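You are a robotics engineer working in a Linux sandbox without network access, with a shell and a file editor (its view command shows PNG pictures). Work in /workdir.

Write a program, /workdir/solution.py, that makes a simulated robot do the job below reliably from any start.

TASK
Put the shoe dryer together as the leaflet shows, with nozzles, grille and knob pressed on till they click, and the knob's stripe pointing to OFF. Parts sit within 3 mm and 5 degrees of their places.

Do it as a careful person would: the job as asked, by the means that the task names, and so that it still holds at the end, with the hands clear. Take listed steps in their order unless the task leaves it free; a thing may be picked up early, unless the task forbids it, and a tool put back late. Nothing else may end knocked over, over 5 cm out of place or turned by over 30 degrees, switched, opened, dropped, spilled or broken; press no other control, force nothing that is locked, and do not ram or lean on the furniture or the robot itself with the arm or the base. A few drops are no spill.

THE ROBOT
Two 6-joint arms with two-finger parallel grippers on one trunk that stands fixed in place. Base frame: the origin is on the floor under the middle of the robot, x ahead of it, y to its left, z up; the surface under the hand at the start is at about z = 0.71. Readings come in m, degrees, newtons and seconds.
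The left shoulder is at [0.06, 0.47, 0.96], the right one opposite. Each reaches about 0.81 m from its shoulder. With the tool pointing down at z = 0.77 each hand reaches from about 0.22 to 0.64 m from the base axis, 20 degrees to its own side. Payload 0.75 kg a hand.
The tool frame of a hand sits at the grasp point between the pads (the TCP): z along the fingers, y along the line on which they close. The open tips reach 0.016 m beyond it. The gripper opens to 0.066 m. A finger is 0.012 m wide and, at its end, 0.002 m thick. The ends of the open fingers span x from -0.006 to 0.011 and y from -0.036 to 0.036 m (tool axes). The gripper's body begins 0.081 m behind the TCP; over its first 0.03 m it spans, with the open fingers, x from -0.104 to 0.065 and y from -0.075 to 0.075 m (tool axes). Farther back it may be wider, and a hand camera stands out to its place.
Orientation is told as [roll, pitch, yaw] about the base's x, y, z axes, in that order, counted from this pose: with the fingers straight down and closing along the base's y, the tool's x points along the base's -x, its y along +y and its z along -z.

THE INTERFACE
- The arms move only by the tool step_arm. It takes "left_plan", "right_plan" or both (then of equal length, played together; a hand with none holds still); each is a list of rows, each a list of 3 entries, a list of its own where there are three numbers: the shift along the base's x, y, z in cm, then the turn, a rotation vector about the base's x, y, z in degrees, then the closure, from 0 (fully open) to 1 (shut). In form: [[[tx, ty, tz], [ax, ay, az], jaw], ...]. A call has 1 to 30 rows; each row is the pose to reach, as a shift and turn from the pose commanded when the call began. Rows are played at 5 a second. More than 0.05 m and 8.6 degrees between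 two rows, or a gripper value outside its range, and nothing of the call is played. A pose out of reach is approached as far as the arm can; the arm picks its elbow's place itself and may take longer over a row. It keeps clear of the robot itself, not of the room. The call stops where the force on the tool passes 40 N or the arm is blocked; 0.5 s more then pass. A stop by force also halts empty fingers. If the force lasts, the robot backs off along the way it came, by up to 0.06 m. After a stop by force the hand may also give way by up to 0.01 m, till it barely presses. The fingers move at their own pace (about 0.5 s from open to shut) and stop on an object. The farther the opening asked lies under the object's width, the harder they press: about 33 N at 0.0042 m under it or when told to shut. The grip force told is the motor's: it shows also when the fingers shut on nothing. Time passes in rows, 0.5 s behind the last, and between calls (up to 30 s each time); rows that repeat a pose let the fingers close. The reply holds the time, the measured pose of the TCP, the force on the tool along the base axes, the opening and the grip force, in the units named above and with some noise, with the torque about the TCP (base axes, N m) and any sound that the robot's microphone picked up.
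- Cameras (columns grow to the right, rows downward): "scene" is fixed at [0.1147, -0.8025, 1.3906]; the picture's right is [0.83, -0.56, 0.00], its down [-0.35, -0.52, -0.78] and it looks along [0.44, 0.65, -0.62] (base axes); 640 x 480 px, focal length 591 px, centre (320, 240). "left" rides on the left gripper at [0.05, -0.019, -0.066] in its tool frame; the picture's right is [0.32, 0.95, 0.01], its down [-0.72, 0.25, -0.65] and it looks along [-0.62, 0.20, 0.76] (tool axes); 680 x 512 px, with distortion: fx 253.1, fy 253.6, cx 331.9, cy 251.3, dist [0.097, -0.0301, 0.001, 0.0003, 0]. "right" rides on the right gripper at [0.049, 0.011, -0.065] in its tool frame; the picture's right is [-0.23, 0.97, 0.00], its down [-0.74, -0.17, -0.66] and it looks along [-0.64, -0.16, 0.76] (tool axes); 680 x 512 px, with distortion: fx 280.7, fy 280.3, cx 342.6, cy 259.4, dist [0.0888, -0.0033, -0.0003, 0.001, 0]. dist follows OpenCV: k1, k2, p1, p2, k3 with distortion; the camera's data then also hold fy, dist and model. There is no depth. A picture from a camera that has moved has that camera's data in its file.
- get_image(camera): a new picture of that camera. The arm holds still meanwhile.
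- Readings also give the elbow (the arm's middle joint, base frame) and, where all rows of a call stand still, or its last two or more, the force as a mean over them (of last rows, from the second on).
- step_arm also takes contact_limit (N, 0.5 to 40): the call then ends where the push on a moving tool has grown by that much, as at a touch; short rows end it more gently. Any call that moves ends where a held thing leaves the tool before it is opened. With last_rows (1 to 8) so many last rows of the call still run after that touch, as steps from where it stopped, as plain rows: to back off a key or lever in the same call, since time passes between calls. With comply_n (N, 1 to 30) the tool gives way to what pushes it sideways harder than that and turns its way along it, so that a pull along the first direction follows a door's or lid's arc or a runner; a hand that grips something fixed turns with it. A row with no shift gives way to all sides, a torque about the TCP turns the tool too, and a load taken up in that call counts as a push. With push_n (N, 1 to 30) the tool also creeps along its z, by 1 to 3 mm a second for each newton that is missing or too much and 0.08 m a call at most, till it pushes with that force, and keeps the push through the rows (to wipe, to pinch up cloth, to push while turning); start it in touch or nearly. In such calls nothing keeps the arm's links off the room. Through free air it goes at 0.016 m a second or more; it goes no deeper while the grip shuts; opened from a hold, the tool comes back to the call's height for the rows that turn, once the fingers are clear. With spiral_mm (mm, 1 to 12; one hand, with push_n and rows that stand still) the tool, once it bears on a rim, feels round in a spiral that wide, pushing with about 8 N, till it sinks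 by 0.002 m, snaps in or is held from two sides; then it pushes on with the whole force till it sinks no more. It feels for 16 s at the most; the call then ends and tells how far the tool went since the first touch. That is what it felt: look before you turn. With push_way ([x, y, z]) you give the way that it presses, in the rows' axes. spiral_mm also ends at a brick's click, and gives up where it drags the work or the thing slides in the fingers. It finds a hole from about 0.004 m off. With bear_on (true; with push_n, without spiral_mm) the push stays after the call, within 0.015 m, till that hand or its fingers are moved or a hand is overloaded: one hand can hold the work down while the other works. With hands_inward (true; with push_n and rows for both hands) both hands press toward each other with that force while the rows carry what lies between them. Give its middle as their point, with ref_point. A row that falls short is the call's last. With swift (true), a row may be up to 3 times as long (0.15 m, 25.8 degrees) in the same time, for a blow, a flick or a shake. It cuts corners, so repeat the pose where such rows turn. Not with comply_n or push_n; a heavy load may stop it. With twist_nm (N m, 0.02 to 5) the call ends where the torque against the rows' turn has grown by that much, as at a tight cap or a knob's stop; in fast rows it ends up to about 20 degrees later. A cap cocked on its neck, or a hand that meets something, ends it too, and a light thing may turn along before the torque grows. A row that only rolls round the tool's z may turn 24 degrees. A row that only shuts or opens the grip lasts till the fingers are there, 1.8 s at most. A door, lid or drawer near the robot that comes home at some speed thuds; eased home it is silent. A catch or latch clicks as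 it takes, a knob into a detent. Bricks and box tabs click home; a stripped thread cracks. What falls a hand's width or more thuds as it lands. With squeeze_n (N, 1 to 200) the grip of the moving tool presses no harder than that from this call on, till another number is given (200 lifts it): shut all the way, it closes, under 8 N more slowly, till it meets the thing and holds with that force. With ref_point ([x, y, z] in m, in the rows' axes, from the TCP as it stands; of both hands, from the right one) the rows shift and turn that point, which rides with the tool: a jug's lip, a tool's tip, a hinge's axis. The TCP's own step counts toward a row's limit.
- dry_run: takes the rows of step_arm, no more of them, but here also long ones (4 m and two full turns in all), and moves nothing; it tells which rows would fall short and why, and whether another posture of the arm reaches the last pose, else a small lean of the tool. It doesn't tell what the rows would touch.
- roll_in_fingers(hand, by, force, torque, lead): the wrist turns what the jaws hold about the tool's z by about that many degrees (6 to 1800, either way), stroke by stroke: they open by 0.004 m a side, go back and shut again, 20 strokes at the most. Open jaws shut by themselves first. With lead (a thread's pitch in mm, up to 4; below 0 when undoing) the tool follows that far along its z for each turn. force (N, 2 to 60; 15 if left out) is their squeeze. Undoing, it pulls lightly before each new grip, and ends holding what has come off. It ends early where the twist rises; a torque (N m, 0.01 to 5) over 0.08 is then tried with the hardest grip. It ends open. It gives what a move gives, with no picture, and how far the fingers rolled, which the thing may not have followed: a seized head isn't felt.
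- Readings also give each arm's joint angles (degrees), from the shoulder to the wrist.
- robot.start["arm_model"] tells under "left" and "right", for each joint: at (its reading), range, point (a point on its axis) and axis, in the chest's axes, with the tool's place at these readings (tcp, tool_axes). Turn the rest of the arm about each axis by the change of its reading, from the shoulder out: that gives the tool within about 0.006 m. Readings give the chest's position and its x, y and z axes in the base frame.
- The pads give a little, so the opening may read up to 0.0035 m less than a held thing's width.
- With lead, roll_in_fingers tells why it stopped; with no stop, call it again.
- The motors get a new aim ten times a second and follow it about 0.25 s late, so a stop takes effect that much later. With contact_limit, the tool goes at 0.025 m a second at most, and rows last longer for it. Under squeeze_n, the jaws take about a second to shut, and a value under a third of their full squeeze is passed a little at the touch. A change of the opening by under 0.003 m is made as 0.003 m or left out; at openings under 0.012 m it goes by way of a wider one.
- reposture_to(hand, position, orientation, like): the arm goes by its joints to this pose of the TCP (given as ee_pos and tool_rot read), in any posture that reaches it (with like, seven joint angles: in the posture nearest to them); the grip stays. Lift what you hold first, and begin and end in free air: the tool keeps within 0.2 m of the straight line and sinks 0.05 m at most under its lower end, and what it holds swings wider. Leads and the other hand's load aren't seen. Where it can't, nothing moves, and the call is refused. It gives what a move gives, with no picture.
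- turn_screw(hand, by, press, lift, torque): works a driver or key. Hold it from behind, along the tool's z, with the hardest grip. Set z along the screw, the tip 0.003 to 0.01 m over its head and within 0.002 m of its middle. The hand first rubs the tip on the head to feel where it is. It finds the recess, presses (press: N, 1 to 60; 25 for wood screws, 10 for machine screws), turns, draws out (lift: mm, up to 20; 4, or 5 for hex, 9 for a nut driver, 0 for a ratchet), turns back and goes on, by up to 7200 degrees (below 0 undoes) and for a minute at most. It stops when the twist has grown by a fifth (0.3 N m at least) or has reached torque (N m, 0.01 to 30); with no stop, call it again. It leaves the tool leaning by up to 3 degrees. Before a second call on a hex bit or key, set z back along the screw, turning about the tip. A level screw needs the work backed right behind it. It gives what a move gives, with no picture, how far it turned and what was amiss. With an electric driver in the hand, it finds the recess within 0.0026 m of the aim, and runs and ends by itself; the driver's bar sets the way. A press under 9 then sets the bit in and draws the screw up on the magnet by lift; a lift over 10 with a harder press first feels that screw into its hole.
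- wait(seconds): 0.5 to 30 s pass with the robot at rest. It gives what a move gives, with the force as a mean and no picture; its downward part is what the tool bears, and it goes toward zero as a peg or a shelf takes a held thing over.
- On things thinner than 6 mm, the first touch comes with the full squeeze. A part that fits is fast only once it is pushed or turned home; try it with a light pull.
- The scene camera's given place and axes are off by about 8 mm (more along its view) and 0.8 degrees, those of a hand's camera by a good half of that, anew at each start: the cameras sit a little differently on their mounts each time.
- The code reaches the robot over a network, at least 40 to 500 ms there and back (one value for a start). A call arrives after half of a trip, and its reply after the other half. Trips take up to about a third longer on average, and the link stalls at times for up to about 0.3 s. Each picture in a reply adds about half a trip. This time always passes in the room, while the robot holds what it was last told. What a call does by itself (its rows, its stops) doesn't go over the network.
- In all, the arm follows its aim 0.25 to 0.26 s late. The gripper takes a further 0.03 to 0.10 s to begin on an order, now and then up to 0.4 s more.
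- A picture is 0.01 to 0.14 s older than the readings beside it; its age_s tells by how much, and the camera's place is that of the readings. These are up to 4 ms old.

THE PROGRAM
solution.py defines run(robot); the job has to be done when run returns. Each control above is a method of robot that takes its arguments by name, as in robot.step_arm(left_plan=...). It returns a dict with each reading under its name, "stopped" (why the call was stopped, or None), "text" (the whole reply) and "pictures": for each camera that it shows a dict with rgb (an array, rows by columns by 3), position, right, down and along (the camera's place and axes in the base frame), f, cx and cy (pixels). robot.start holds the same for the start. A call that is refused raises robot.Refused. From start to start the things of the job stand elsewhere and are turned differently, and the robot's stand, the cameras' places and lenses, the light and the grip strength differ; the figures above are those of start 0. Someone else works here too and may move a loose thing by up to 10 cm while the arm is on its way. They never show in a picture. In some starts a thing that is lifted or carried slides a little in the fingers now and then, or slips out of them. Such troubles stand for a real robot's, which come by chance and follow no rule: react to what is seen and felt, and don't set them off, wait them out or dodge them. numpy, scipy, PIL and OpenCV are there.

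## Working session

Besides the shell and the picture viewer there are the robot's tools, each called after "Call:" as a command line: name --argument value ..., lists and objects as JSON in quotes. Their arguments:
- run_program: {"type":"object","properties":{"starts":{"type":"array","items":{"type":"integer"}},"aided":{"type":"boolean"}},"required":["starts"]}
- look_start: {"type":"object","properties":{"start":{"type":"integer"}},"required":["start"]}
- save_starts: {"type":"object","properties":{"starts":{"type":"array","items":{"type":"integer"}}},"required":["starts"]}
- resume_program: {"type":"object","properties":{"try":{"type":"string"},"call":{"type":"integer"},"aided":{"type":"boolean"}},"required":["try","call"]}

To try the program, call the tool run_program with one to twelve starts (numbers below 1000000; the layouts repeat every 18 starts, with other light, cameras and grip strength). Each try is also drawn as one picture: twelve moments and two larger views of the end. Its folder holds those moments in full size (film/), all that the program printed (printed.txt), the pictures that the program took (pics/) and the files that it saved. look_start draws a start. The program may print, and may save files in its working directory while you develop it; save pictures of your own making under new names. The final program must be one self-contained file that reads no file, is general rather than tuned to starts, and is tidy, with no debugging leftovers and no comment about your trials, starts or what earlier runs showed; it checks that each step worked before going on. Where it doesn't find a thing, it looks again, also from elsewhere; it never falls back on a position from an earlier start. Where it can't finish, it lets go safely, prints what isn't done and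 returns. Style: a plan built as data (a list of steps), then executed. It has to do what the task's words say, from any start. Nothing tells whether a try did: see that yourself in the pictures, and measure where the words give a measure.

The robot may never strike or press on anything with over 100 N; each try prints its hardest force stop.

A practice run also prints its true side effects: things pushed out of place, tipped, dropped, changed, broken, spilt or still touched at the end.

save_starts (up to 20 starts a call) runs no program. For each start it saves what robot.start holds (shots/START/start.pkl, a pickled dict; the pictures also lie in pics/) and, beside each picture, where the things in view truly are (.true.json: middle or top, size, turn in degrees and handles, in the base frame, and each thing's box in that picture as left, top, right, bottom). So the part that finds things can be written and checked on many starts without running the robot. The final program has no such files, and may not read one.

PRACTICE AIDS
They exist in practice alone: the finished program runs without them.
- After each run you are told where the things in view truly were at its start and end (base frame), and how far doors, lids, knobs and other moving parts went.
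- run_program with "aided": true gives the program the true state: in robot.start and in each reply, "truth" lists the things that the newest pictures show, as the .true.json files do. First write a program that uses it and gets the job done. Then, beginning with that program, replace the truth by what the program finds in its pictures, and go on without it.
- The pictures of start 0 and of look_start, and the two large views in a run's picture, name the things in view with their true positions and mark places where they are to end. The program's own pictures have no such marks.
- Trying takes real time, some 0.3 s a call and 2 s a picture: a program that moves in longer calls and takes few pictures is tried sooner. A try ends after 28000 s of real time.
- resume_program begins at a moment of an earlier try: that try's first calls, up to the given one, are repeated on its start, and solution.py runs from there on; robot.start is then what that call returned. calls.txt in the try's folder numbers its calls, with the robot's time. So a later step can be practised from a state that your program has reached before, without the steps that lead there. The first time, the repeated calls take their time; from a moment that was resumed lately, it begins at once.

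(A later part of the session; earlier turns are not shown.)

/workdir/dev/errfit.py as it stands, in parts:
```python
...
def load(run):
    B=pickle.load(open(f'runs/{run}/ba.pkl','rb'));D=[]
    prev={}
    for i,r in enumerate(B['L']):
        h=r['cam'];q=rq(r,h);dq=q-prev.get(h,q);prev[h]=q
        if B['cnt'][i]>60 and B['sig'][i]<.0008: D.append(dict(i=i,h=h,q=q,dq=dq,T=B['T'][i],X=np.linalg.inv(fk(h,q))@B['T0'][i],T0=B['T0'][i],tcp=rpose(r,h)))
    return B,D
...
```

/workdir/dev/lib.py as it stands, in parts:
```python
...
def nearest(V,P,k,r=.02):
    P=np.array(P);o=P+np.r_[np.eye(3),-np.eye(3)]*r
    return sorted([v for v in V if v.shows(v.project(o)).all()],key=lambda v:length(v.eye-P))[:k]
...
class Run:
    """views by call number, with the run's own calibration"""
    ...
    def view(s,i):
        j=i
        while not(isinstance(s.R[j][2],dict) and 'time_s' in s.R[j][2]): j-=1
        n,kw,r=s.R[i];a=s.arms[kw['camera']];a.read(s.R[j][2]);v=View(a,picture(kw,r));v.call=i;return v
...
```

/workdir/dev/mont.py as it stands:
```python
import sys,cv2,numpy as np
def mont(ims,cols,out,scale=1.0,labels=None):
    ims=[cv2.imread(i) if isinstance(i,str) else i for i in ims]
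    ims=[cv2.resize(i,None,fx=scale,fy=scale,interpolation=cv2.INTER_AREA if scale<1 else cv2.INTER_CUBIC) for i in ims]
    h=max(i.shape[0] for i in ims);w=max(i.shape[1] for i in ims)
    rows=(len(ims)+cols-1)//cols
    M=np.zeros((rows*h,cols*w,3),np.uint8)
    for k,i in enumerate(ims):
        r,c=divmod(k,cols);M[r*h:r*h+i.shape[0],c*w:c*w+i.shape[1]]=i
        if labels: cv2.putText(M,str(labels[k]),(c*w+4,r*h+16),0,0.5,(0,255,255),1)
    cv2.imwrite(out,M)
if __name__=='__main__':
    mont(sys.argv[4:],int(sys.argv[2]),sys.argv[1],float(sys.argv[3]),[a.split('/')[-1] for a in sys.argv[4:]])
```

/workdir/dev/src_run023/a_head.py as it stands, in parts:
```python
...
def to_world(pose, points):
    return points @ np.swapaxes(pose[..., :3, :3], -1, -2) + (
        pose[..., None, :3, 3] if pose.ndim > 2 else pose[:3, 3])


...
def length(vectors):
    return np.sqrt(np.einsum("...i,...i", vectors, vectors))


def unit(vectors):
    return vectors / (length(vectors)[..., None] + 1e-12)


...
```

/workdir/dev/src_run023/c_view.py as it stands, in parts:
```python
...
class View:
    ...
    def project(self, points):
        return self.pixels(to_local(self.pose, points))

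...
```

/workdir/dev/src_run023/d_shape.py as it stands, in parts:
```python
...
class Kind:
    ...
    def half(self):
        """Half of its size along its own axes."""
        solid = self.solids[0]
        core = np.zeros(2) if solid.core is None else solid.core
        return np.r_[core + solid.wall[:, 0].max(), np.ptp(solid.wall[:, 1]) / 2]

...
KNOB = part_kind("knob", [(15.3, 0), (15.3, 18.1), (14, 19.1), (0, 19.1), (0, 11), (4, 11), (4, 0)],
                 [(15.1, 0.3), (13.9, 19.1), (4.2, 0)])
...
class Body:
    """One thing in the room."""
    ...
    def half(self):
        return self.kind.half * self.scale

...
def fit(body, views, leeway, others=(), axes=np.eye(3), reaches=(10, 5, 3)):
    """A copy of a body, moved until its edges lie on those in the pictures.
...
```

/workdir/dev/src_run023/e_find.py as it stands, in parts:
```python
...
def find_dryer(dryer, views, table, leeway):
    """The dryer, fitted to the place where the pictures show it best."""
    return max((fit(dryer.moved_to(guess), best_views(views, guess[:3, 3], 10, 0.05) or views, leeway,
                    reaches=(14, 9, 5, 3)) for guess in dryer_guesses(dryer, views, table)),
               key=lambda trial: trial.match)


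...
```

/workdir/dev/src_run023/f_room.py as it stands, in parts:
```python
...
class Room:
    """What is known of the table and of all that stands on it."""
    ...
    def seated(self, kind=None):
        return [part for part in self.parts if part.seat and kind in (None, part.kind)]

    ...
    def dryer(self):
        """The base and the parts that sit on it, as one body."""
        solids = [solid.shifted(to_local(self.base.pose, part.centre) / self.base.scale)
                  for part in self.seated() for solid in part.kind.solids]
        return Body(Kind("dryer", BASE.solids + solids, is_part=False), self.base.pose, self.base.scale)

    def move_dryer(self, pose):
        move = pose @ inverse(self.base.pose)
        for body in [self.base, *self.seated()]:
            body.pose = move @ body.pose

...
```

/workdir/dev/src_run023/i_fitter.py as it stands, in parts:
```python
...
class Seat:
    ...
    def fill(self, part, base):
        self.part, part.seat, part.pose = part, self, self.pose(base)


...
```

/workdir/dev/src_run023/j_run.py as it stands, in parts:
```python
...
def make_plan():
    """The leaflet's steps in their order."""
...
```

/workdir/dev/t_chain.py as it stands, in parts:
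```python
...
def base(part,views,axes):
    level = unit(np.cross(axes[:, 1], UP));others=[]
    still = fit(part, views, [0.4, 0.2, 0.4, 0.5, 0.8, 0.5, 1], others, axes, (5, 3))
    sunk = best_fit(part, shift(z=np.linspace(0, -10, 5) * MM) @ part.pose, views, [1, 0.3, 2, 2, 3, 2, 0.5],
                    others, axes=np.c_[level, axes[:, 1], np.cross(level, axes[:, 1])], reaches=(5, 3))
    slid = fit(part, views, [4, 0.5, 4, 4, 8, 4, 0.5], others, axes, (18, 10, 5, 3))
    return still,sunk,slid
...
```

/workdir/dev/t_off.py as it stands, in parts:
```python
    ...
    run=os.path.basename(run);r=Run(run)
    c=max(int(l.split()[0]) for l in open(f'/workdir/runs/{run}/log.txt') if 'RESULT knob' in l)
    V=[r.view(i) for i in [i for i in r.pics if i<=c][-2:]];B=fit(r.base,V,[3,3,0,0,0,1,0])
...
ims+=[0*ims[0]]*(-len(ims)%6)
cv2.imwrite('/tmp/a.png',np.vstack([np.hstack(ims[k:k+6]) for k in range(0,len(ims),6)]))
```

Call:
run_program --starts '[116,117,118,119,120,121,122,123,124,125,126,130]'

```text
start 116: the program ran to its end; ended at 1600 s after 744 calls; force stops 0; side effects: none; picture: runs/023_start116/film.png
truly, at the start (base frame, m): shoe dryer middle [0.544, -0.097, 0.753], turned -87.0 degrees; drip cup middle [0.529, 0.273, 0.727], turned -69.0 degrees; air pipe middle [0.605, 0.234, 0.778], turned 74.0 degrees; drip cup middle [0.532, 0.131, 0.727], turned -87.0 degrees; air pipe middle [0.626, 0.158, 0.778], turned 11.0 degrees; drip cup middle [0.585, -0.324, 0.727], turned 4.0 degrees; air pipe middle [0.67, -0.329, 0.778], turned 47.0 degrees; drip cup middle [0.558, -0.427, 0.727], turned 180.0 degrees; air pipe middle [0.656, -0.438, 0.778], turned 109.0 degrees; air filter middle [0.428, 0.184, 0.728], turned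 17.0 degrees; scent cartridge middle [0.361, -0.377, 0.73], turned -54.0 degrees; air nozzle middle [0.476, 0.344, 0.73], turned -168.0 degrees; air nozzle middle [0.457, 0.127, 0.742], turned -87.0 degrees; air nozzle middle [0.489, -0.363, 0.737], turned 141.0 degrees; air nozzle middle [0.545, -0.246, 0.736], turned 121.0 degrees; filter grille middle [0.388, 0.123, 0.73], turned -87.0 degrees
truly, at the end (base frame, m): shoe dryer middle [0.544, -0.097, 0.753], turned -87.0 degrees; drip cup middle [0.578, -0.004, 0.777], turned -172.0 degrees; air pipe middle [0.588, -0.186, 0.827], turned 5.0 degrees; drip cup middle [0.582, -0.064, 0.777], turned -56.0 degrees; air pipe middle [0.578, -0.004, 0.827], turned 31.0 degrees; drip cup middle [0.584, -0.125, 0.777], turned 1.0 degrees; air pipe middle [0.581, -0.065, 0.827], turned 52.0 degrees; drip cup middle [0.588, -0.187, 0.777], turned -157.0 degrees; air pipe middle [0.585, -0.125, 0.827], turned 142.0 degrees; air filter middle [0.501, -0.026, 0.777], turned 66.0 degrees; scent cartridge middle [0.504, -0.1, 0.788], turned -87.0 degrees; air nozzle middle [0.578, -0.004, 0.896], turned 131.0 degrees; air nozzle middle [0.588, -0.186, 0.896], turned -126.0 degrees; air nozzle middle [0.585, -0.125, 0.896], turned -129.0 degrees; air nozzle middle [0.581, -0.065, 0.896], turned -170.0 degrees; filter grille middle [0.5, -0.026, 0.779], turned -147.0 degrees
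The shoe dryer is assembled.
cpu 197 s, calls 744

start 117: the program ran to its end; ended at 1362 s after 622 calls; force stops 0; side effects: none; picture: runs/023_start117/film.png
truly, at the start (base frame, m): shoe dryer middle [0.47, 0.063, 0.761], turned -84.0 degrees; drip cup middle [0.4, 0.447, 0.735], turned 19.0 degrees; air pipe middle [0.492, 0.4, 0.785], turned -32.0 degrees; drip cup middle [0.446, 0.29, 0.735], turned -84.0 degrees; air pipe middle [0.51, 0.315, 0.785], turned -80.0 degrees; drip cup middle [0.477, -0.15, 0.735], turned 117.0 degrees; air pipe middle [0.565, -0.125, 0.785], turned 30.0 degrees; drip cup middle [0.534, -0.229, 0.735], turned 65.0 degrees; air pipe middle [0.594, -0.212, 0.785], turned 155.0 degrees; air filter middle [0.315, 0.339, 0.736], turned 156.0 degrees; scent cartridge middle [0.387, -0.263, 0.746], turned -102.0 degrees; air nozzle middle [0.262, 0.451, 0.74], turned 129.0 degrees; air nozzle middle [0.377, 0.283, 0.75], turned -84.0 degrees; air nozzle middle [0.387, -0.13, 0.745], turned 103.0 degrees; air nozzle middle [0.44, -0.236, 0.75], turned 57.0 degrees; filter grille middle [0.314, 0.277, 0.738], turned -84.0 degrees
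truly, at the end (base frame, m): shoe dryer middle [0.47, 0.063, 0.761], turned -84.0 degrees; drip cup middle [0.499, 0.157, 0.785], turned -34.0 degrees; air pipe middle [0.5, 0.157, 0.834], turned -59.0 degrees; drip cup middle [0.505, 0.097, 0.785], turned -107.0 degrees; air pipe middle [0.505, 0.097, 0.834], turned -93.0 degrees; drip cup middle [0.518, -0.023, 0.785], turned 172.0 degrees; air pipe middle [0.518, -0.023, 0.834], turned 21.0 degrees; drip cup middle [0.512, 0.036, 0.785], turned 48.0 degrees; air pipe middle [0.511, 0.037, 0.834], turned 139.0 degrees; air filter middle [0.423, 0.132, 0.785], turned 171.0 degrees; scent cartridge middle [0.431, 0.06, 0.795], turned -84.0 degrees; air nozzle middle [0.505, 0.097, 0.902], turned 175.0 degrees; air nozzle middle [0.5, 0.157, 0.902], turned -56.0 degrees; air nozzle middle [0.511, 0.037, 0.902], turned -161.0 degrees; air nozzle middle [0.518, -0.023, 0.902], turned 5.0 degrees; filter grille middle [0.424, 0.132, 0.787], turned -111.0 degrees
The shoe dryer is assembled.
cpu 243 s, calls 622

start 118: the program ran to its end; ended at 1659 s after 644 calls; force stops 0; side effects: none; picture: runs/023_start118/film.png
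truly, at the start (base frame, m): shoe dryer middle [0.435, -0.114, 0.748], turned -93.0 degrees; drip cup middle [0.35, 0.264, 0.723], turned 159.0 degrees; air pipe middle [0.522, 0.195, 0.772], turned -140.0 degrees; drip cup middle [0.447, 0.11, 0.723], turned -93.0 degrees; air pipe middle [0.527, 0.124, 0.772], turned 134.0 degrees; drip cup middle [0.371, -0.382, 0.723], turned 41.0 degrees; air pipe middle [0.559, -0.323, 0.772], turned -45.0 degrees; drip cup middle [0.446, -0.45, 0.723], turned 77.0 degrees; air pipe middle [0.53, -0.428, 0.772], turned 11.0 degrees; air filter middle [0.481, 0.247, 0.723], turned 19.0 degrees; scent cartridge middle [0.39, -0.267, 0.733], turned 126.0 degrees; air nozzle middle [0.424, 0.319, 0.724], turned -180.0 degrees; air nozzle middle [0.568, 0.093, 0.732], turned -104.0 degrees; air nozzle middle [0.226, -0.265, 0.724], turned 29.0 degrees; air nozzle middle [0.228, -0.437, 0.724], turned 91.0 degrees; filter grille middle [0.304, 0.117, 0.725], turned -93.0 degrees
truly, at the end (base frame, m): shoe dryer middle [0.435, -0.114, 0.748], turned -93.0 degrees; drip cup middle [0.475, -0.087, 0.771], turned 25.0 degrees; air pipe middle [0.476, -0.086, 0.821], turned -67.0 degrees; drip cup middle [0.479, -0.026, 0.771], turned -178.0 degrees; air pipe middle [0.479, -0.025, 0.821], turned 90.0 degrees; drip cup middle [0.472, -0.146, 0.771], turned -126.0 degrees; air pipe middle [0.469, -0.206, 0.821], turned -24.0 degrees; drip cup middle [0.47, -0.206, 0.771], turned -21.0 degrees; air pipe middle [0.473, -0.146, 0.821], turned -9.0 degrees; air filter middle [0.4, -0.04, 0.771], turned -28.0 degrees; scent cartridge middle [0.396, -0.112, 0.782], turned -92.0 degrees; air nozzle middle [0.476, -0.086, 0.889],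 turned 170.0 degrees; air nozzle middle [0.479, -0.025, 0.889], turned 87.0 degrees; air nozzle middle [0.469, -0.207, 0.889], turned -65.0 degrees; air nozzle middle [0.473, -0.146, 0.889], turned -83.0 degrees; filter grille middle [0.4, -0.039, 0.773], turned -154.0 degrees
truly, parts that move: right desk drawer slides from 0 (shut) to 260 (open) mm: 0 at the start, 0 to 0 on the way, 0 at the end
Setback: the knob is no longer where it was
The shoe dryer is assembled.
cpu 262 s, calls 644

start 119: the program ran to its end; ended at 1637 s after 666 calls; force stops 0; side effects: none; picture: runs/023_start119/film.png
truly, at the start (base frame, m): shoe dryer middle [0.426, -0.169, 0.761], turned -93.0 degrees; drip cup middle [0.448, 0.163, 0.736], turned -37.0 degrees; air pipe middle [0.516, 0.183, 0.786], turned -32.0 degrees; drip cup middle [0.44, 0.056, 0.736], turned -93.0 degrees; air pipe middle [0.519, 0.04, 0.786], turned 84.0 degrees; drip cup middle [0.284, -0.34, 0.736], turned 69.0 degrees; air pipe middle [0.48, -0.432, 0.786], turned 69.0 degrees; drip cup middle [0.419, -0.516, 0.736], turned -116.0 degrees; air pipe middle [0.496, -0.541, 0.786], turned 34.0 degrees; air filter middle [0.369, 0.198, 0.737], turned -68.0 degrees; scent cartridge middle [0.396, -0.308, 0.739], turned -180.0 degrees; air nozzle middle [0.291, 0.353, 0.738], turned -97.0 degrees; air nozzle middle [0.364, 0.061, 0.751], turned -93.0 degrees; air nozzle middle [0.425, -0.409, 0.746], turned -58.0 degrees; air nozzle middle [0.321, -0.41, 0.746], turned 29.0 degrees; filter grille middle [0.294, 0.065, 0.739], turned -93.0 degrees
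truly, at the end (base frame, m): shoe dryer middle [0.426, -0.169, 0.761], turned -93.0 degrees; drip cup middle [0.47, -0.08, 0.785], turned -99.0 degrees; air pipe middle [0.471, -0.079, 0.835], turned -95.0 degrees; drip cup middle [0.467, -0.141, 0.785], turned -108.0 degrees; air pipe middle [0.467, -0.14, 0.835], turned 22.0 degrees; drip cup middle [0.46, -0.262, 0.785], turned 28.0 degrees; air pipe middle [0.463, -0.201, 0.835], turned 101.0 degrees; drip cup middle [0.463, -0.201, 0.785], turned -174.0 degrees; air pipe middle [0.461, -0.262, 0.835], turned 62.0 degrees; air filter middle [0.391, -0.093, 0.786], turned -158.0 degrees; scent cartridge middle [0.387, -0.167, 0.796], turned -93.0 degrees; air nozzle middle [0.471, -0.079, 0.905], turned 147.0 degrees; air nozzle middle [0.461, -0.262, 0.905], turned -141.0 degrees; air nozzle middle [0.467, -0.14, 0.905], turned 127.0 degrees; air nozzle middle [0.463, -0.201, 0.905], turned 138.0 degrees; filter grille middle [0.391, -0.093, 0.788], turned -173.0 degrees
Setback: the grille is no longer where it was
The shoe dryer is assembled.
cpu 213 s, calls 666

start 120: the program ran to its end; ended at 1461 s after 654 calls; force stops 0; side effects: none; picture: runs/023_start120/film.png
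truly, at the start (base frame, m): shoe dryer middle [0.478, 0.05, 0.752], turned -87.0 degrees; drip cup middle [0.467, 0.348, 0.727], turned 87.0 degrees; air pipe middle [0.548, 0.374, 0.777], turned 107.0 degrees; drip cup middle [0.467, 0.273, 0.727], turned -87.0 degrees; air pipe middle [0.538, 0.278, 0.777], turned 138.0 degrees; drip cup middle [0.37, -0.22, 0.727], turned -72.0 degrees; air pipe middle [0.543, -0.15, 0.777], turned -118.0 degrees; drip cup middle [0.494, -0.298, 0.727], turned 173.0 degrees; air pipe middle [0.596, -0.245, 0.777], turned 91.0 degrees; air filter middle [0.327, 0.443, 0.728], turned 84.0 degrees; scent cartridge middle [0.313, -0.254, 0.73], turned -83.0 degrees; air nozzle middle [0.361, 0.419, 0.737], turned -124.0 degrees; air nozzle middle [0.395, 0.27, 0.742], turned -87.0 degrees; air nozzle middle [0.311, -0.086, 0.729], turned -47.0 degrees; air nozzle middle [0.48, -0.139, 0.737], turned -145.0 degrees; filter grille middle [0.329, 0.266, 0.73], turned -87.0 degrees
truly, at the end (base frame, m): shoe dryer middle [0.477, 0.051, 0.752], turned -87.0 degrees; drip cup middle [0.511, 0.142, 0.775], turned -34.0 degrees; air pipe middle [0.511, 0.142, 0.824], turned 78.0 degrees; drip cup middle [0.514, 0.082, 0.775], turned -168.0 degrees; air pipe middle [0.514, 0.083, 0.824], turned 121.0 degrees; drip cup middle [0.52, -0.038, 0.775], turned 139.0 degrees; air pipe middle [0.517, 0.023, 0.824], turned -135.0 degrees; drip cup middle [0.518, 0.023, 0.775], turned 166.0 degrees; air pipe middle [0.52, -0.037, 0.824], turned 93.0 degrees; air filter middle [0.435, 0.121, 0.776], turned 99.0 degrees; scent cartridge middle [0.438, 0.048, 0.786], turned 93.0 degrees; air nozzle middle [0.517, 0.023, 0.892], turned -178.0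 degrees; air nozzle middle [0.511, 0.142, 0.892], turned -163.0 degrees; air nozzle middle [0.514, 0.083, 0.892], turned -160.0 degrees; air nozzle middle [0.52, -0.037, 0.892], turned -108.0 degrees; filter grille middle [0.435, 0.121, 0.778], turned -111.0 degrees
The shoe dryer is assembled.
cpu 207 s, calls 654

start 121: the program ran to its end; ended at 1469 s after 623 calls; force stops 0; side effects: none; picture: runs/023_start121/film.png
truly, at the start (base frame, m): shoe dryer middle [0.484, -0.053, 0.745], turned -85.0 degrees; drip cup middle [0.374, 0.367, 0.711], turned 17.0 degrees; air pipe middle [0.518, 0.276, 0.77], turned -85.0 degrees; drip cup middle [0.464, 0.173, 0.719], turned -85.0 degrees; air pipe middle [0.552, 0.187, 0.77], turned -131.0 degrees; drip cup middle [0.5, -0.299, 0.719], turned 165.0 degrees; air pipe middle [0.57, -0.308, 0.77], turned 28.0 degrees; drip cup middle [0.439, -0.381, 0.719], turned 0.0 degrees; air pipe middle [0.601, -0.381, 0.77], turned 84.0 degrees; air filter middle [0.32, 0.233, 0.719], turned 15.0 degrees; scent cartridge middle [0.511, -0.208, 0.722], turned 175.0 degrees; air nozzle middle [0.414, 0.248, 0.729], turned 150.0 degrees; air nozzle middle [0.395, 0.168, 0.734], turned -85.0 degrees; air nozzle middle [0.284, -0.379, 0.721], turned 46.0 degrees; air nozzle middle [0.383, -0.39, 0.729], turned -53.0 degrees; filter grille middle [0.332, 0.163, 0.721], turned -85.0 degrees
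truly, at the end (base frame, m): shoe dryer middle [0.484, -0.053, 0.745], turned -85.0 degrees; drip cup middle [0.522, -0.02, 0.769], turned 74.0 degrees; air pipe middle [0.522, -0.019, 0.82], turned -60.0 degrees; drip cup middle [0.517, 0.041, 0.769], turned -161.0 degrees; air pipe middle [0.517, 0.042, 0.82], turned -139.0 degrees; drip cup middle [0.527, -0.08, 0.769], turned -104.0 degrees; air pipe middle [0.527, -0.081, 0.82], turned 51.0 degrees; drip cup middle [0.532, -0.142, 0.769], turned 79.0 degrees; air pipe middle [0.532, -0.142, 0.82], turned 110.0 degrees; air filter middle [0.439, 0.017, 0.77], turned 100.0 degrees; scent cartridge middle [0.445, -0.057, 0.78], turned 95.0 degrees; air nozzle middle [0.522, -0.019, 0.89], turned 97.0 degrees; air nozzle middle [0.517, 0.042, 0.889], turned -29.0 degrees; air nozzle middle [0.532, -0.142, 0.889], turned 23.0 degrees; air nozzle middle [0.527, -0.081, 0.889], turned -178.0 degrees; filter grille middle [0.439, 0.018, 0.772], turned -160.0 degrees
The shoe dryer is assembled.
cpu 196 s, calls 623

start 122: the program ran to its end; ended at 1460 s after 639 calls; force stops 0; side effects: none; picture: runs/023_start122/film.png
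truly, at the start (base frame, m): shoe dryer middle [0.485, -0.021, 0.752], turned -90.0 degrees; drip cup middle [0.403, 0.287, 0.728], turned 91.0 degrees; air pipe middle [0.571, 0.294, 0.777], turned -21.0 degrees; drip cup middle [0.486, 0.204, 0.728], turned -90.0 degrees; air pipe middle [0.566, 0.225, 0.777], turned -35.0 degrees; drip cup middle [0.483, -0.286, 0.728], turned -44.0 degrees; air pipe middle [0.6, -0.262, 0.777], turned 155.0 degrees; drip cup middle [0.354, -0.244, 0.728], turned -144.0 degrees; air pipe middle [0.561, -0.361, 0.777], turned 21.0 degrees; air filter middle [0.314, 0.29, 0.728], turned 61.0 degrees; scent cartridge middle [0.519, -0.381, 0.738], turned -173.0 degrees; air nozzle middle [0.402, 0.429, 0.729], turned 31.0 degrees; air nozzle middle [0.409, 0.204, 0.742], turned -90.0 degrees; air nozzle middle [0.429, -0.204, 0.737], turned 43.0 degrees; air nozzle middle [0.375, -0.297, 0.737], turned -57.0 degrees; filter grille middle [0.34, 0.204, 0.73], turned -90.0 degrees
truly, at the end (base frame, m): shoe dryer middle [0.484, -0.021, 0.752], turned -89.0 degrees; drip cup middle [0.523, 0.009, 0.775], turned 120.0 degrees; air pipe middle [0.521, 0.069, 0.824], turned -39.0 degrees; drip cup middle [0.521, 0.069, 0.775], turned -167.0 degrees; air pipe middle [0.522, 0.009, 0.824], turned -85.0 degrees; drip cup middle [0.523, -0.051, 0.775], turned 40.0 degrees; air pipe middle [0.523, -0.051, 0.824], turned 165.0 degrees; drip cup middle [0.524, -0.109, 0.775], turned -57.0 degrees; air pipe middle [0.524, -0.11, 0.824], turned 48.0 degrees; air filter middle [0.444, 0.051, 0.776], turned -178.0 degrees; scent cartridge middle [0.445, -0.022, 0.786], turned -89.0 degrees; air nozzle middle [0.523, -0.051, 0.892], turned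 156.0 degrees; air nozzle middle [0.521, 0.069, 0.892], turned -153.0 degrees; air nozzle middle [0.524, -0.11, 0.892], turned -85.0 degrees; air nozzle middle [0.522, 0.009, 0.892], turned -168.0 degrees; filter grille middle [0.445, 0.05, 0.778], turned -166.0 degrees
The shoe dryer is assembled.
cpu 204 s, calls 639

start 123: the program ran to its end; ended at 1743 s after 761 calls; force stops 0; side effects: none; picture: runs/023_start123/film.png
truly, at the start (base frame, m): shoe dryer middle [0.54, -0.13, 0.76], turned -92.0 degrees; drip cup middle [0.477, 0.223, 0.736], turned -164.0 degrees; air pipe middle [0.574, 0.197, 0.785], turned 156.0 degrees; drip cup middle [0.498, 0.1, 0.736], turned -89.0 degrees; air pipe middle [0.563, 0.104, 0.785], turned -71.0 degrees; drip cup middle [0.354, -0.284, 0.732], turned 45.0 degrees; air pipe middle [0.582, -0.32, 0.785], turned -112.0 degrees; drip cup middle [0.323, -0.372, 0.733], turned 50.0 degrees; air pipe middle [0.602, -0.466, 0.785], turned -60.0 degrees; air filter middle [0.308, 0.167, 0.733], turned 26.0 degrees; scent cartridge middle [0.391, -0.426, 0.746], turned 49.0 degrees; air nozzle middle [0.424, 0.339, 0.737], turned 159.0 degrees; air nozzle middle [0.424, 0.099, 0.75], turned -89.0 degrees; air nozzle middle [0.505, -0.376, 0.745], turned -102.0 degrees; air nozzle middle [0.444, -0.47, 0.745], turned 12.0 degrees; filter grille middle [0.356, 0.099, 0.738], turned -89.0 degrees
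truly, at the end (base frame, m): shoe dryer middle [0.54, -0.13, 0.76], turned -92.0 degrees; drip cup middle [0.577, -0.222, 0.784], turned -174.0 degrees; air pipe middle [0.578, -0.162, 0.833], turned 105.0 degrees; drip cup middle [0.579, -0.161, 0.784], turned -135.0 degrees; air pipe middle [0.582, -0.041, 0.833], turned -144.0 degrees; drip cup middle [0.581, -0.102, 0.784], turned -18.0 degrees; air pipe middle [0.576, -0.222, 0.833], turned -98.0 degrees; drip cup middle [0.582, -0.041, 0.784], turned -83.0 degrees; air pipe middle [0.58, -0.101, 0.833], turned -2.0 degrees; air filter middle [0.504, -0.055, 0.784], turned 149.0 degrees; scent cartridge middle [0.501, -0.13, 0.794], turned 88.0 degrees; air nozzle middle [0.582, -0.041, 0.901], turned 114.0 degrees; air nozzle middle [0.581, -0.101, 0.902], turned -121.0 degrees; air nozzle middle [0.578, -0.162, 0.901], turned -80.0 degrees; air nozzle middle [0.576, -0.222, 0.901], turned -96.0 degrees; filter grille middle [0.504, -0.056, 0.786], turned -90.0 degrees
The shoe dryer is assembled.
cpu 203 s, calls 761

start 124: the program ran to its end; ended at 1559 s after 757 calls; force stops 0; side effects: none; picture: runs/023_start124/film.png
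truly, at the start (base frame, m): shoe dryer middle [0.504, -0.163, 0.753], turned -84.0 degrees; drip cup middle [0.453, 0.259, 0.725], turned 12.0 degrees; air pipe middle [0.562, 0.169, 0.777], turned 116.0 degrees; drip cup middle [0.482, 0.058, 0.729], turned -84.0 degrees; air pipe middle [0.579, 0.072, 0.777], turned -167.0 degrees; drip cup middle [0.377, -0.493, 0.729], turned -35.0 degrees; air pipe middle [0.613, -0.367, 0.777], turned -145.0 degrees; drip cup middle [0.528, -0.546, 0.729], turned 136.0 degrees; air pipe middle [0.628, -0.526, 0.777], turned 63.0 degrees; air filter middle [0.325, 0.231, 0.727], turned -21.0 degrees; scent cartridge middle [0.378, -0.379, 0.739], turned 82.0 degrees; air nozzle middle [0.366, 0.119, 0.738], turned -13.0 degrees; air nozzle middle [0.406, 0.05, 0.743], turned -84.0 degrees; air nozzle middle [0.528, -0.388, 0.738], turned 99.0 degrees; air nozzle middle [0.449, -0.312, 0.731], turned 146.0 degrees; filter grille middle [0.336, 0.043, 0.731], turned -84.0 degrees
truly, at the end (base frame, m): shoe dryer middle [0.504, -0.163, 0.753], turned -84.0 degrees; drip cup middle [0.532, -0.071, 0.776], turned -142.0 degrees; air pipe middle [0.533, -0.071, 0.825], turned 49.0 degrees; drip cup middle [0.539, -0.131, 0.776], turned -148.0 degrees; air pipe middle [0.546, -0.189, 0.825], turned 141.0 degrees; drip cup middle [0.545, -0.189, 0.776], turned -97.0 degrees; air pipe middle [0.552, -0.247, 0.825], turned -135.0 degrees; drip cup middle [0.553, -0.247, 0.776], turned -121.0 degrees; air pipe middle [0.539, -0.13, 0.825], turned 103.0 degrees; air filter middle [0.458, -0.097, 0.777], turned 163.0 degrees; scent cartridge middle [0.466, -0.167, 0.788], turned 95.0 degrees; air nozzle middle [0.533, -0.072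, 0.892], turned 104.0 degrees; air nozzle middle [0.546, -0.189, 0.892], turned -66.0 degrees; air nozzle middle [0.539, -0.13, 0.892], turned 170.0 degrees; air nozzle middle [0.552, -0.247, 0.892], turned -177.0 degrees; filter grille middle [0.459, -0.096, 0.779], turned -98.0 degrees
The shoe dryer is assembled.
cpu 205 s, calls 757

start 125: the program ran to its end; ended at 1518 s after 674 calls; force stops 0; side effects: none; picture: runs/023_start125/film.png
truly, at the start (base frame, m): shoe dryer middle [0.466, -0.021, 0.752], turned -83.0 degrees; drip cup middle [0.268, 0.383, 0.723], turned 5.0 degrees; air pipe middle [0.512, 0.306, 0.776], turned 141.0 degrees; drip cup middle [0.44, 0.203, 0.727], turned -83.0 degrees; air pipe middle [0.513, 0.211, 0.776], turned 162.0 degrees; drip cup middle [0.515, -0.267, 0.727], turned 106.0 degrees; air pipe middle [0.628, -0.255, 0.776], turned -80.0 degrees; drip cup middle [0.488, -0.358, 0.727], turned 65.0 degrees; air pipe middle [0.581, -0.379, 0.776], turned 47.0 degrees; air filter middle [0.44, 0.35, 0.728], turned 46.0 degrees; scent cartridge middle [0.384, -0.192, 0.738], turned -157.0 degrees; air nozzle middle [0.336, 0.36, 0.737], turned -149.0 degrees; air nozzle middle [0.366, 0.194, 0.741], turned -83.0 degrees; air nozzle middle [0.351, -0.353, 0.737], turned -37.0 degrees; air nozzle middle [0.504, -0.195, 0.737], turned -133.0 degrees; filter grille middle [0.298, 0.186, 0.729], turned -83.0 degrees
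truly, at the end (base frame, m): shoe dryer middle [0.466, -0.021, 0.752], turned -83.0 degrees; drip cup middle [0.501, 0.014, 0.775], turned 144.0 degrees; air pipe middle [0.493, 0.073, 0.824], turned 122.0 degrees; drip cup middle [0.494, 0.073, 0.775], turned -177.0 degrees; air pipe middle [0.5, 0.014, 0.824], turned 178.0 degrees; drip cup middle [0.513, -0.106, 0.775], turned 125.0 degrees; air pipe middle [0.507, -0.046, 0.824], turned -63.0 degrees; drip cup middle [0.507, -0.046, 0.775], turned 35.0 degrees; air pipe middle [0.514, -0.105, 0.824], turned 70.0 degrees; air filter middle [0.419, 0.047, 0.776], turned -129.0 degrees; scent cartridge middle [0.427, -0.025, 0.786], turned 97.0 degrees; air nozzle middle [0.5, 0.014, 0.892], turned 153.0 degrees; air nozzle middle [0.493, 0.073, 0.892], turned -150.0 degrees; air nozzle middle [0.507, -0.046, 0.892], turned 180.0 degrees; air nozzle middle [0.514, -0.105, 0.892], turned -80.0 degrees; filter grille middle [0.419, 0.047, 0.778], turned -111.0 degrees
Setback: the knob is no longer where it was
The shoe dryer is assembled.
cpu 242 s, calls 674

start 126: the program ran to its end; ended at 1666 s after 711 calls; force stops 0; side effects: none; picture: runs/023_start126/film.png
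truly, at the start (base frame, m): shoe dryer middle [0.504, -0.095, 0.751], turned -97.0 degrees; drip cup middle [0.449, 0.268, 0.726], turned -179.0 degrees; air pipe middle [0.61, 0.242, 0.775], turned 161.0 degrees; drip cup middle [0.53, 0.129, 0.726], turned -97.0 degrees; air pipe middle [0.608, 0.137, 0.775], turned -27.0 degrees; drip cup middle [0.386, -0.299, 0.726], turned 83.0 degrees; air pipe middle [0.529, -0.303, 0.775], turned 141.0 degrees; drip cup middle [0.421, -0.433, 0.726], turned -29.0 degrees; air pipe middle [0.5, -0.446, 0.775], turned -88.0 degrees; air filter middle [0.5, 0.382, 0.719], turned 154.0 degrees; scent cartridge middle [0.325, -0.299, 0.737], turned -166.0 degrees; air nozzle middle [0.366, 0.3, 0.728], turned 84.0 degrees; air nozzle middle [0.462, 0.137, 0.74], turned -97.0 degrees; air nozzle middle [0.37, -0.401, 0.736], turned -171.0 degrees; air nozzle middle [0.303, -0.389, 0.736], turned 25.0 degrees; filter grille middle [0.4, 0.145, 0.729], turned -97.0 degrees
truly, at the end (base frame, m): shoe dryer middle [0.504, -0.095, 0.751], turned -97.0 degrees; drip cup middle [0.553, -0.013, 0.773], turned 105.0 degrees; air pipe middle [0.545, -0.071, 0.822], turned 95.0 degrees; drip cup middle [0.546, -0.07, 0.773], turned -89.0 degrees; air pipe middle [0.552, -0.012, 0.822], turned -7.0 degrees; drip cup middle [0.531, -0.188, 0.773], turned 54.0 degrees; air pipe middle [0.539, -0.129, 0.822], turned 151.0 degrees; drip cup middle [0.538, -0.129, 0.773], turned 81.0 degrees; air pipe middle [0.532, -0.187, 0.822], turned -53.0 degrees; air filter middle [0.474, -0.02, 0.774], turned 57.0 degrees; scent cartridge middle [0.466, -0.092, 0.784], turned 83.0 degrees; air nozzle middle [0.545, -0.071, 0.888], turned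 156.0 degrees; air nozzle middle [0.552, -0.012, 0.888], turned -38.0 degrees; air nozzle middle [0.532, -0.187, 0.888], turned -90.0 degrees; air nozzle middle [0.539, -0.129, 0.888], turned -175.0 degrees; filter grille middle [0.475, -0.02, 0.776], turned -176.0 degrees
The shoe dryer is assembled.
cpu 189 s, calls 711

start 130: the program ran to its end; ended at 1604 s after 718 calls; force stops 0; side effects: none; picture: runs/023_start130/film.png
truly, at the start (base frame, m): shoe dryer middle [0.556, -0.096, 0.75], turned -84.0 degrees; drip cup middle [0.432, 0.281, 0.725], turned 179.0 degrees; air pipe middle [0.599, 0.275, 0.775], turned -97.0 degrees; drip cup middle [0.531, 0.125, 0.725], turned -84.0 degrees; air pipe middle [0.627, 0.14, 0.775], turned -151.0 degrees; drip cup middle [0.604, -0.329, 0.725], turned 8.0 degrees; air pipe middle [0.662, -0.321, 0.775], turned 32.0 degrees; drip cup middle [0.435, -0.265, 0.725], turned -121.0 degrees; air pipe middle [0.652, -0.435, 0.775], turned 86.0 degrees; air filter middle [0.419, 0.193, 0.725], turned -130.0 degrees; scent cartridge middle [0.443, -0.35, 0.735], turned 51.0 degrees; air nozzle middle [0.317, 0.315, 0.726], turned -171.0 degrees; air nozzle middle [0.563, 0.335, 0.726], turned 87.0 degrees; air nozzle middle [0.597, -0.424, 0.734], turned -50.0 degrees; air nozzle middle [0.529, -0.434, 0.739], turned 8.0 degrees; filter grille middle [0.396, 0.11, 0.727], turned -84.0 degrees
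truly, at the end (base frame, m): shoe dryer middle [0.556, -0.095, 0.75], turned -84.0 degrees; drip cup middle [0.586, 0.0, 0.773], turned -133.0 degrees; air pipe middle [0.605, -0.182, 0.824], turned 173.0 degrees; drip cup middle [0.605, -0.182, 0.773], turned -144.0 degrees; air pipe middle [0.586, 0.001, 0.824], turned 157.0 degrees; drip cup middle [0.599, -0.121, 0.773], turned 105.0 degrees; air pipe middle [0.592, -0.06, 0.824], turned 29.0 degrees; drip cup middle [0.593, -0.06, 0.773], turned -29.0 degrees; air pipe middle [0.599, -0.121, 0.824], turned 93.0 degrees; air filter middle [0.51, -0.026, 0.774], turned 159.0 degrees; scent cartridge middle [0.517, -0.099, 0.784], turned -84.0 degrees; air nozzle middle [0.586, 0.001, 0.893], turned 114.0 degrees; air nozzle middle [0.599, -0.121, 0.893], turned -140.0 degrees; air nozzle middle [0.592, -0.06, 0.893], turned -174.0 degrees; air nozzle middle [0.605, -0.182, 0.893], turned -18.0 degrees; filter grille middle [0.509, -0.025, 0.776], turned 170.0 degrees
The shoe dryer is assembled.
cpu 206 s, calls 718
```

```bash
cd /workdir && cat > dev/t_knob.py <<'E'
from lib import *
ims=[]
for run in sorted(glob.glob(f'/workdir/runs/{sys.argv[1]}_*')):
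    r=Run(os.path.basename(run));K=[k for k in r.K if k[1]=='room'][-1][2]
    snaps=sum('snap' in str(x[2].get('heard','')) for x in r.R if isinstance(x[2],dict))
    V=[r.view(i) for i in r.pics[-4:]];room=Room(r.base)
    for st in make_plan():
        for s in st.seats: p=Body(s.kind,np.eye(4),r.base.scale);s.fill(p,room.base);room.parts.append(p)
    d=fit(room.dryer(),V,[3,3,0,0,0,1,0])
    if d.match<.45: d=find_dryer(room.dryer(),V,room.table,[12,12,0,0,0,6,0])
    room.move_dryer(d.pose);knob=room.seated(KNOB)[0]
    W=[r.view(i) for i in r.pics[-40:]];W=[v for v in nearest(W,knob.centre,30,.035) if v.width>.06] or V
    v=min(W,key=lambda v:length(v.eye-knob.centre)/unit(v.eye-knob.centre)[2]**2)
    a,b=np.mgrid[.04:-.04:300j,.04:-.04:300j]
    top=cv2.remap(v.rgb,v.project(to_world(knob.pose,np.stack([a,b,0*a+knob.half[2]],-1))).astype('f4'),None,cv2.INTER_CUBIC)
    deck=cv2.remap(v.rgb,v.project(to_world(knob.pose,np.stack([a,b,0*a-knob.half[2]],-1))).astype('f4'),None,cv2.INTER_CUBIC)
    im=np.where((np.hypot(a,b)<knob.half[0])[...,None],top,deck)[...,::-1].copy()
    im[150,::6]=im[::6,150]=(0,0,255);cv2.putText(im,run.split('start')[1],(5,20),0,.6,(255,0,0),2);ims.append(im)
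    print(os.path.basename(run),'snaps',snaps,[l.split('knob')[1][:22] for l in open(run+'/log.txt') if 'RESULT knob' in l][-1],[l.split()[1] for l in open(run+'/log.txt') if l.split()[1] in('DRAW','TURN','STUCK','ASIDE','REFUSED')],sum('slack 1.2' in l or 'slack 4.4' in l for l in open(run+'/log.txt')))
ims+=[ims[0]*0]*(-len(ims)%6)
cv2.imwrite('/tmp/a.png',np.vstack([np.hstack(ims[k:k+6]) for k in range(0,len(ims),6)]))
E
cd dev && python t_knob.py 023
```

```text
023_start116 snaps 6  [ 0.20 -0.44  0.30] 0 [] 0
023_start117 snaps 6  [0.15 0.96 1.63] 0.63 [] 0
023_start118 snaps 6  [ 0.41 -0.02  0.70] 0 [] 0
023_start119 snaps 6  [0.22 0.85 0.31] 0.60 [] 0
023_start120 snaps 6  [0.11 0.48 0.51] 0.69 [] 0
023_start121 snaps 6  [0.05 0.14 0.60] 0.70 [] 0
023_start122 snaps 6  [0.53 1.14 1.82] 0.70 [] 0
023_start123 snaps 6  [0.93 1.47 0.18] 0.53 [] 0
023_start124 snaps 6  [0.67 1.37 0.56] 0.55 [] 0
023_start125 snaps 6  [0.66 0.11 0.08] 0.82 [] 0
023_start126 snaps 6  [0.40 0.33 0.04] 0.67 [] 0
023_start130 snaps 6  [0.29 0.46 0.97] 0.70 [] 1
```

View /tmp/a.png

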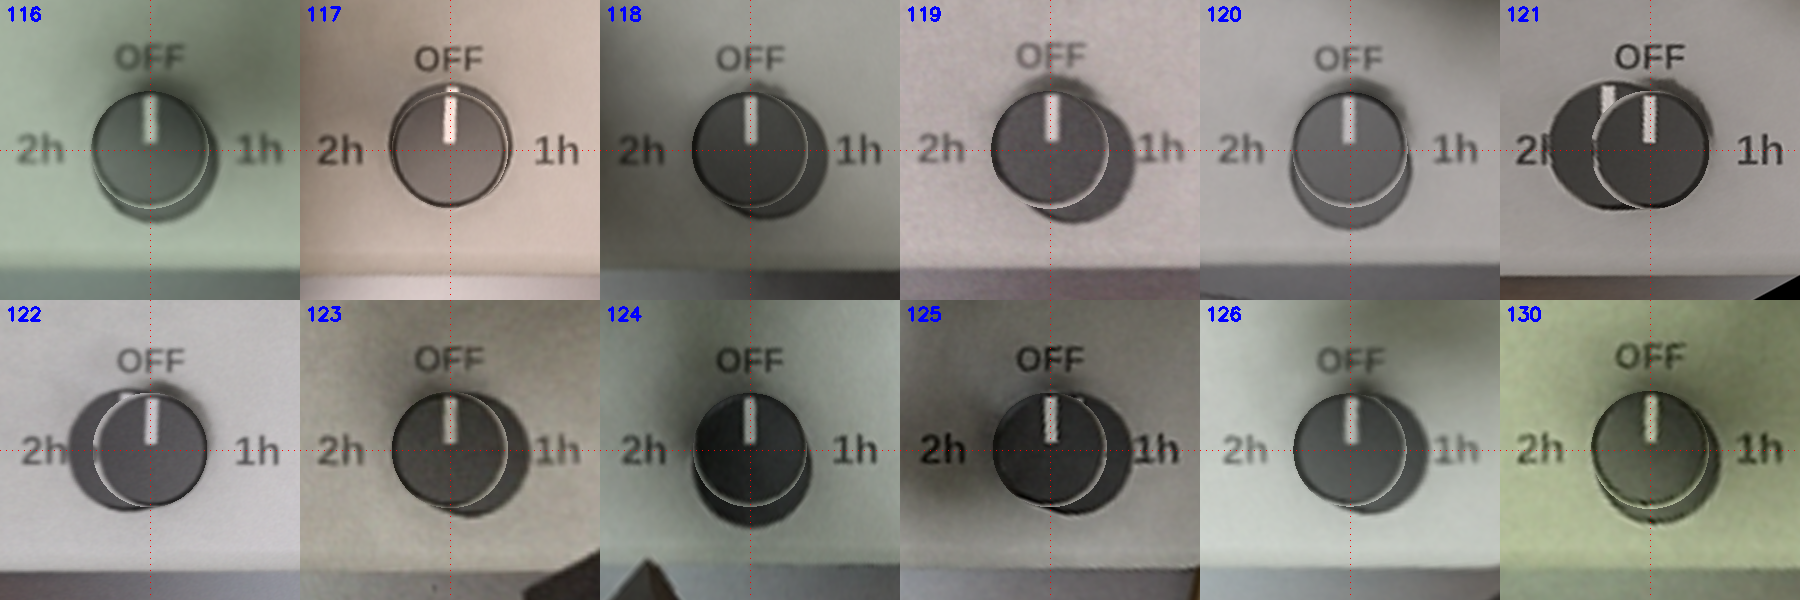

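```bash
cd /workdir && cat dev/t_leaf.py
```

```text
from lib import *
r=Run('017_start64');im=zoom(r.view(577),[.82,-.25,.82],.33,780)
H=cv2.getPerspectiveTransform(np.float32([[50,134],[432,103],[470,251],[94,339]])+130,np.float32([[20,50],[500,50],[500,240],[20,240]]))
ref=cv2.warpPerspective(im,H,(680,440));sift=cv2.SIFT_create(contrastThreshold=.02);k0,d0=sift.detectAndCompute(ref,None);ims=[]
for run in sys.argv[2:]:
    run=os.path.basename(run);r=Run(run);got=[]
    V=[]
    for i in r.pics:
        p=r.R[i][2]['pictures'][r.R[i][1]['camera']];V.append((p['along'][0],i))
    for _,i in sorted(V)[::-1][:22]:
        v=r.view(i)
        for y in (-.2,.2):
            P=np.array([.85,y,.82]);z=zoom(v,P,.65*length(P-v.eye),600);k,d=sift.detectAndCompute(z,None)
            if len(k)<10: continue
            m=[a for a,b in cv2.BFMatcher().knnMatch(d0,d,2) if a.distance<.78*b.distance]
            if len(m)<12: continue
            H,inl=cv2.findHomography(np.float32([k[a.trainIdx].pt for a in m]),np.float32([k0[a.queryIdx].pt for a in m]),cv2.RANSAC,4)
            if H is not None:
                w=cv2.warpPerspective(z,H,(680,440));g=lambda x:cv2.GaussianBlur(x[:240].mean(-1),(0,0),2)-cv2.GaussianBlur(x[:240].mean(-1),(0,0),8)
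                got.append((np.corrcoef(g(w).ravel(),g(ref).ravel())[0,1],w))
    got=[x for x in got if np.isfinite(x[0])]
    w=cv2.resize(max(got,key=lambda x:x[0])[1],(320,207),interpolation=cv2.INTER_AREA) if got else np.zeros((207,320,3),'u1')
    cv2.putText(w,run[9:],(270,16),0,.6,(0,0,255),2);ims.append(w)
pickle.dump(ims,open(sys.argv[1],'wb'))
```

```bash
cd /workdir/dev && (python t_leaf.py /tmp/l0.pkl ../runs/023_start11* ../runs/023_start12[01] & python t_leaf.py /tmp/l1.pkl ../runs/023_start12[2-6] ../runs/023_start130; wait) 2>&1 | tail -3; python -c "
import pickle,cv2,numpy as np
ims=pickle.load(open('/tmp/l0.pkl','rb'))+pickle.load(open('/tmp/l1.pkl','rb'))
cv2.imwrite('/tmp/a.png',np.vstack([np.hstack(ims[k:k+4]) for k in range(0,12,4)]))"
```

```text
(no output)
```

View /tmp/a.png

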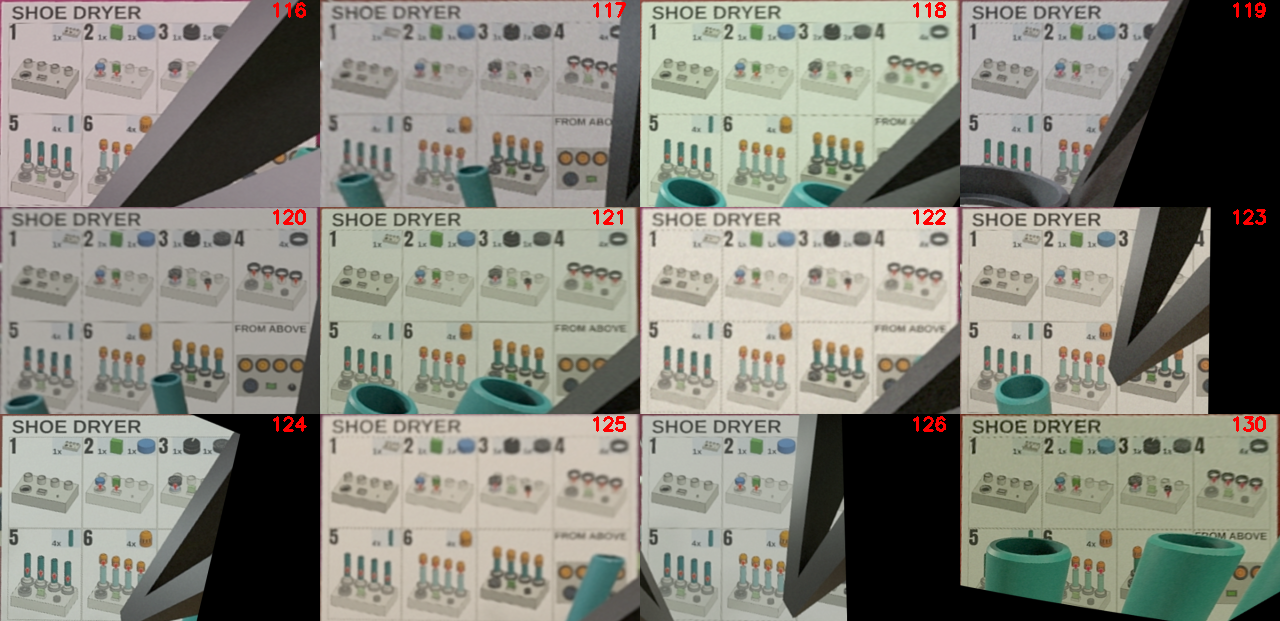

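```bash
cd /workdir
df -h /workdir | tail -1; python dev/lint.py 2>&1 | tail -5
```

```text
/dev/vda        252G   16G   66G  19% /
spacing trace
spacing keep
spacing run
unused attr pics
undefined set()
```

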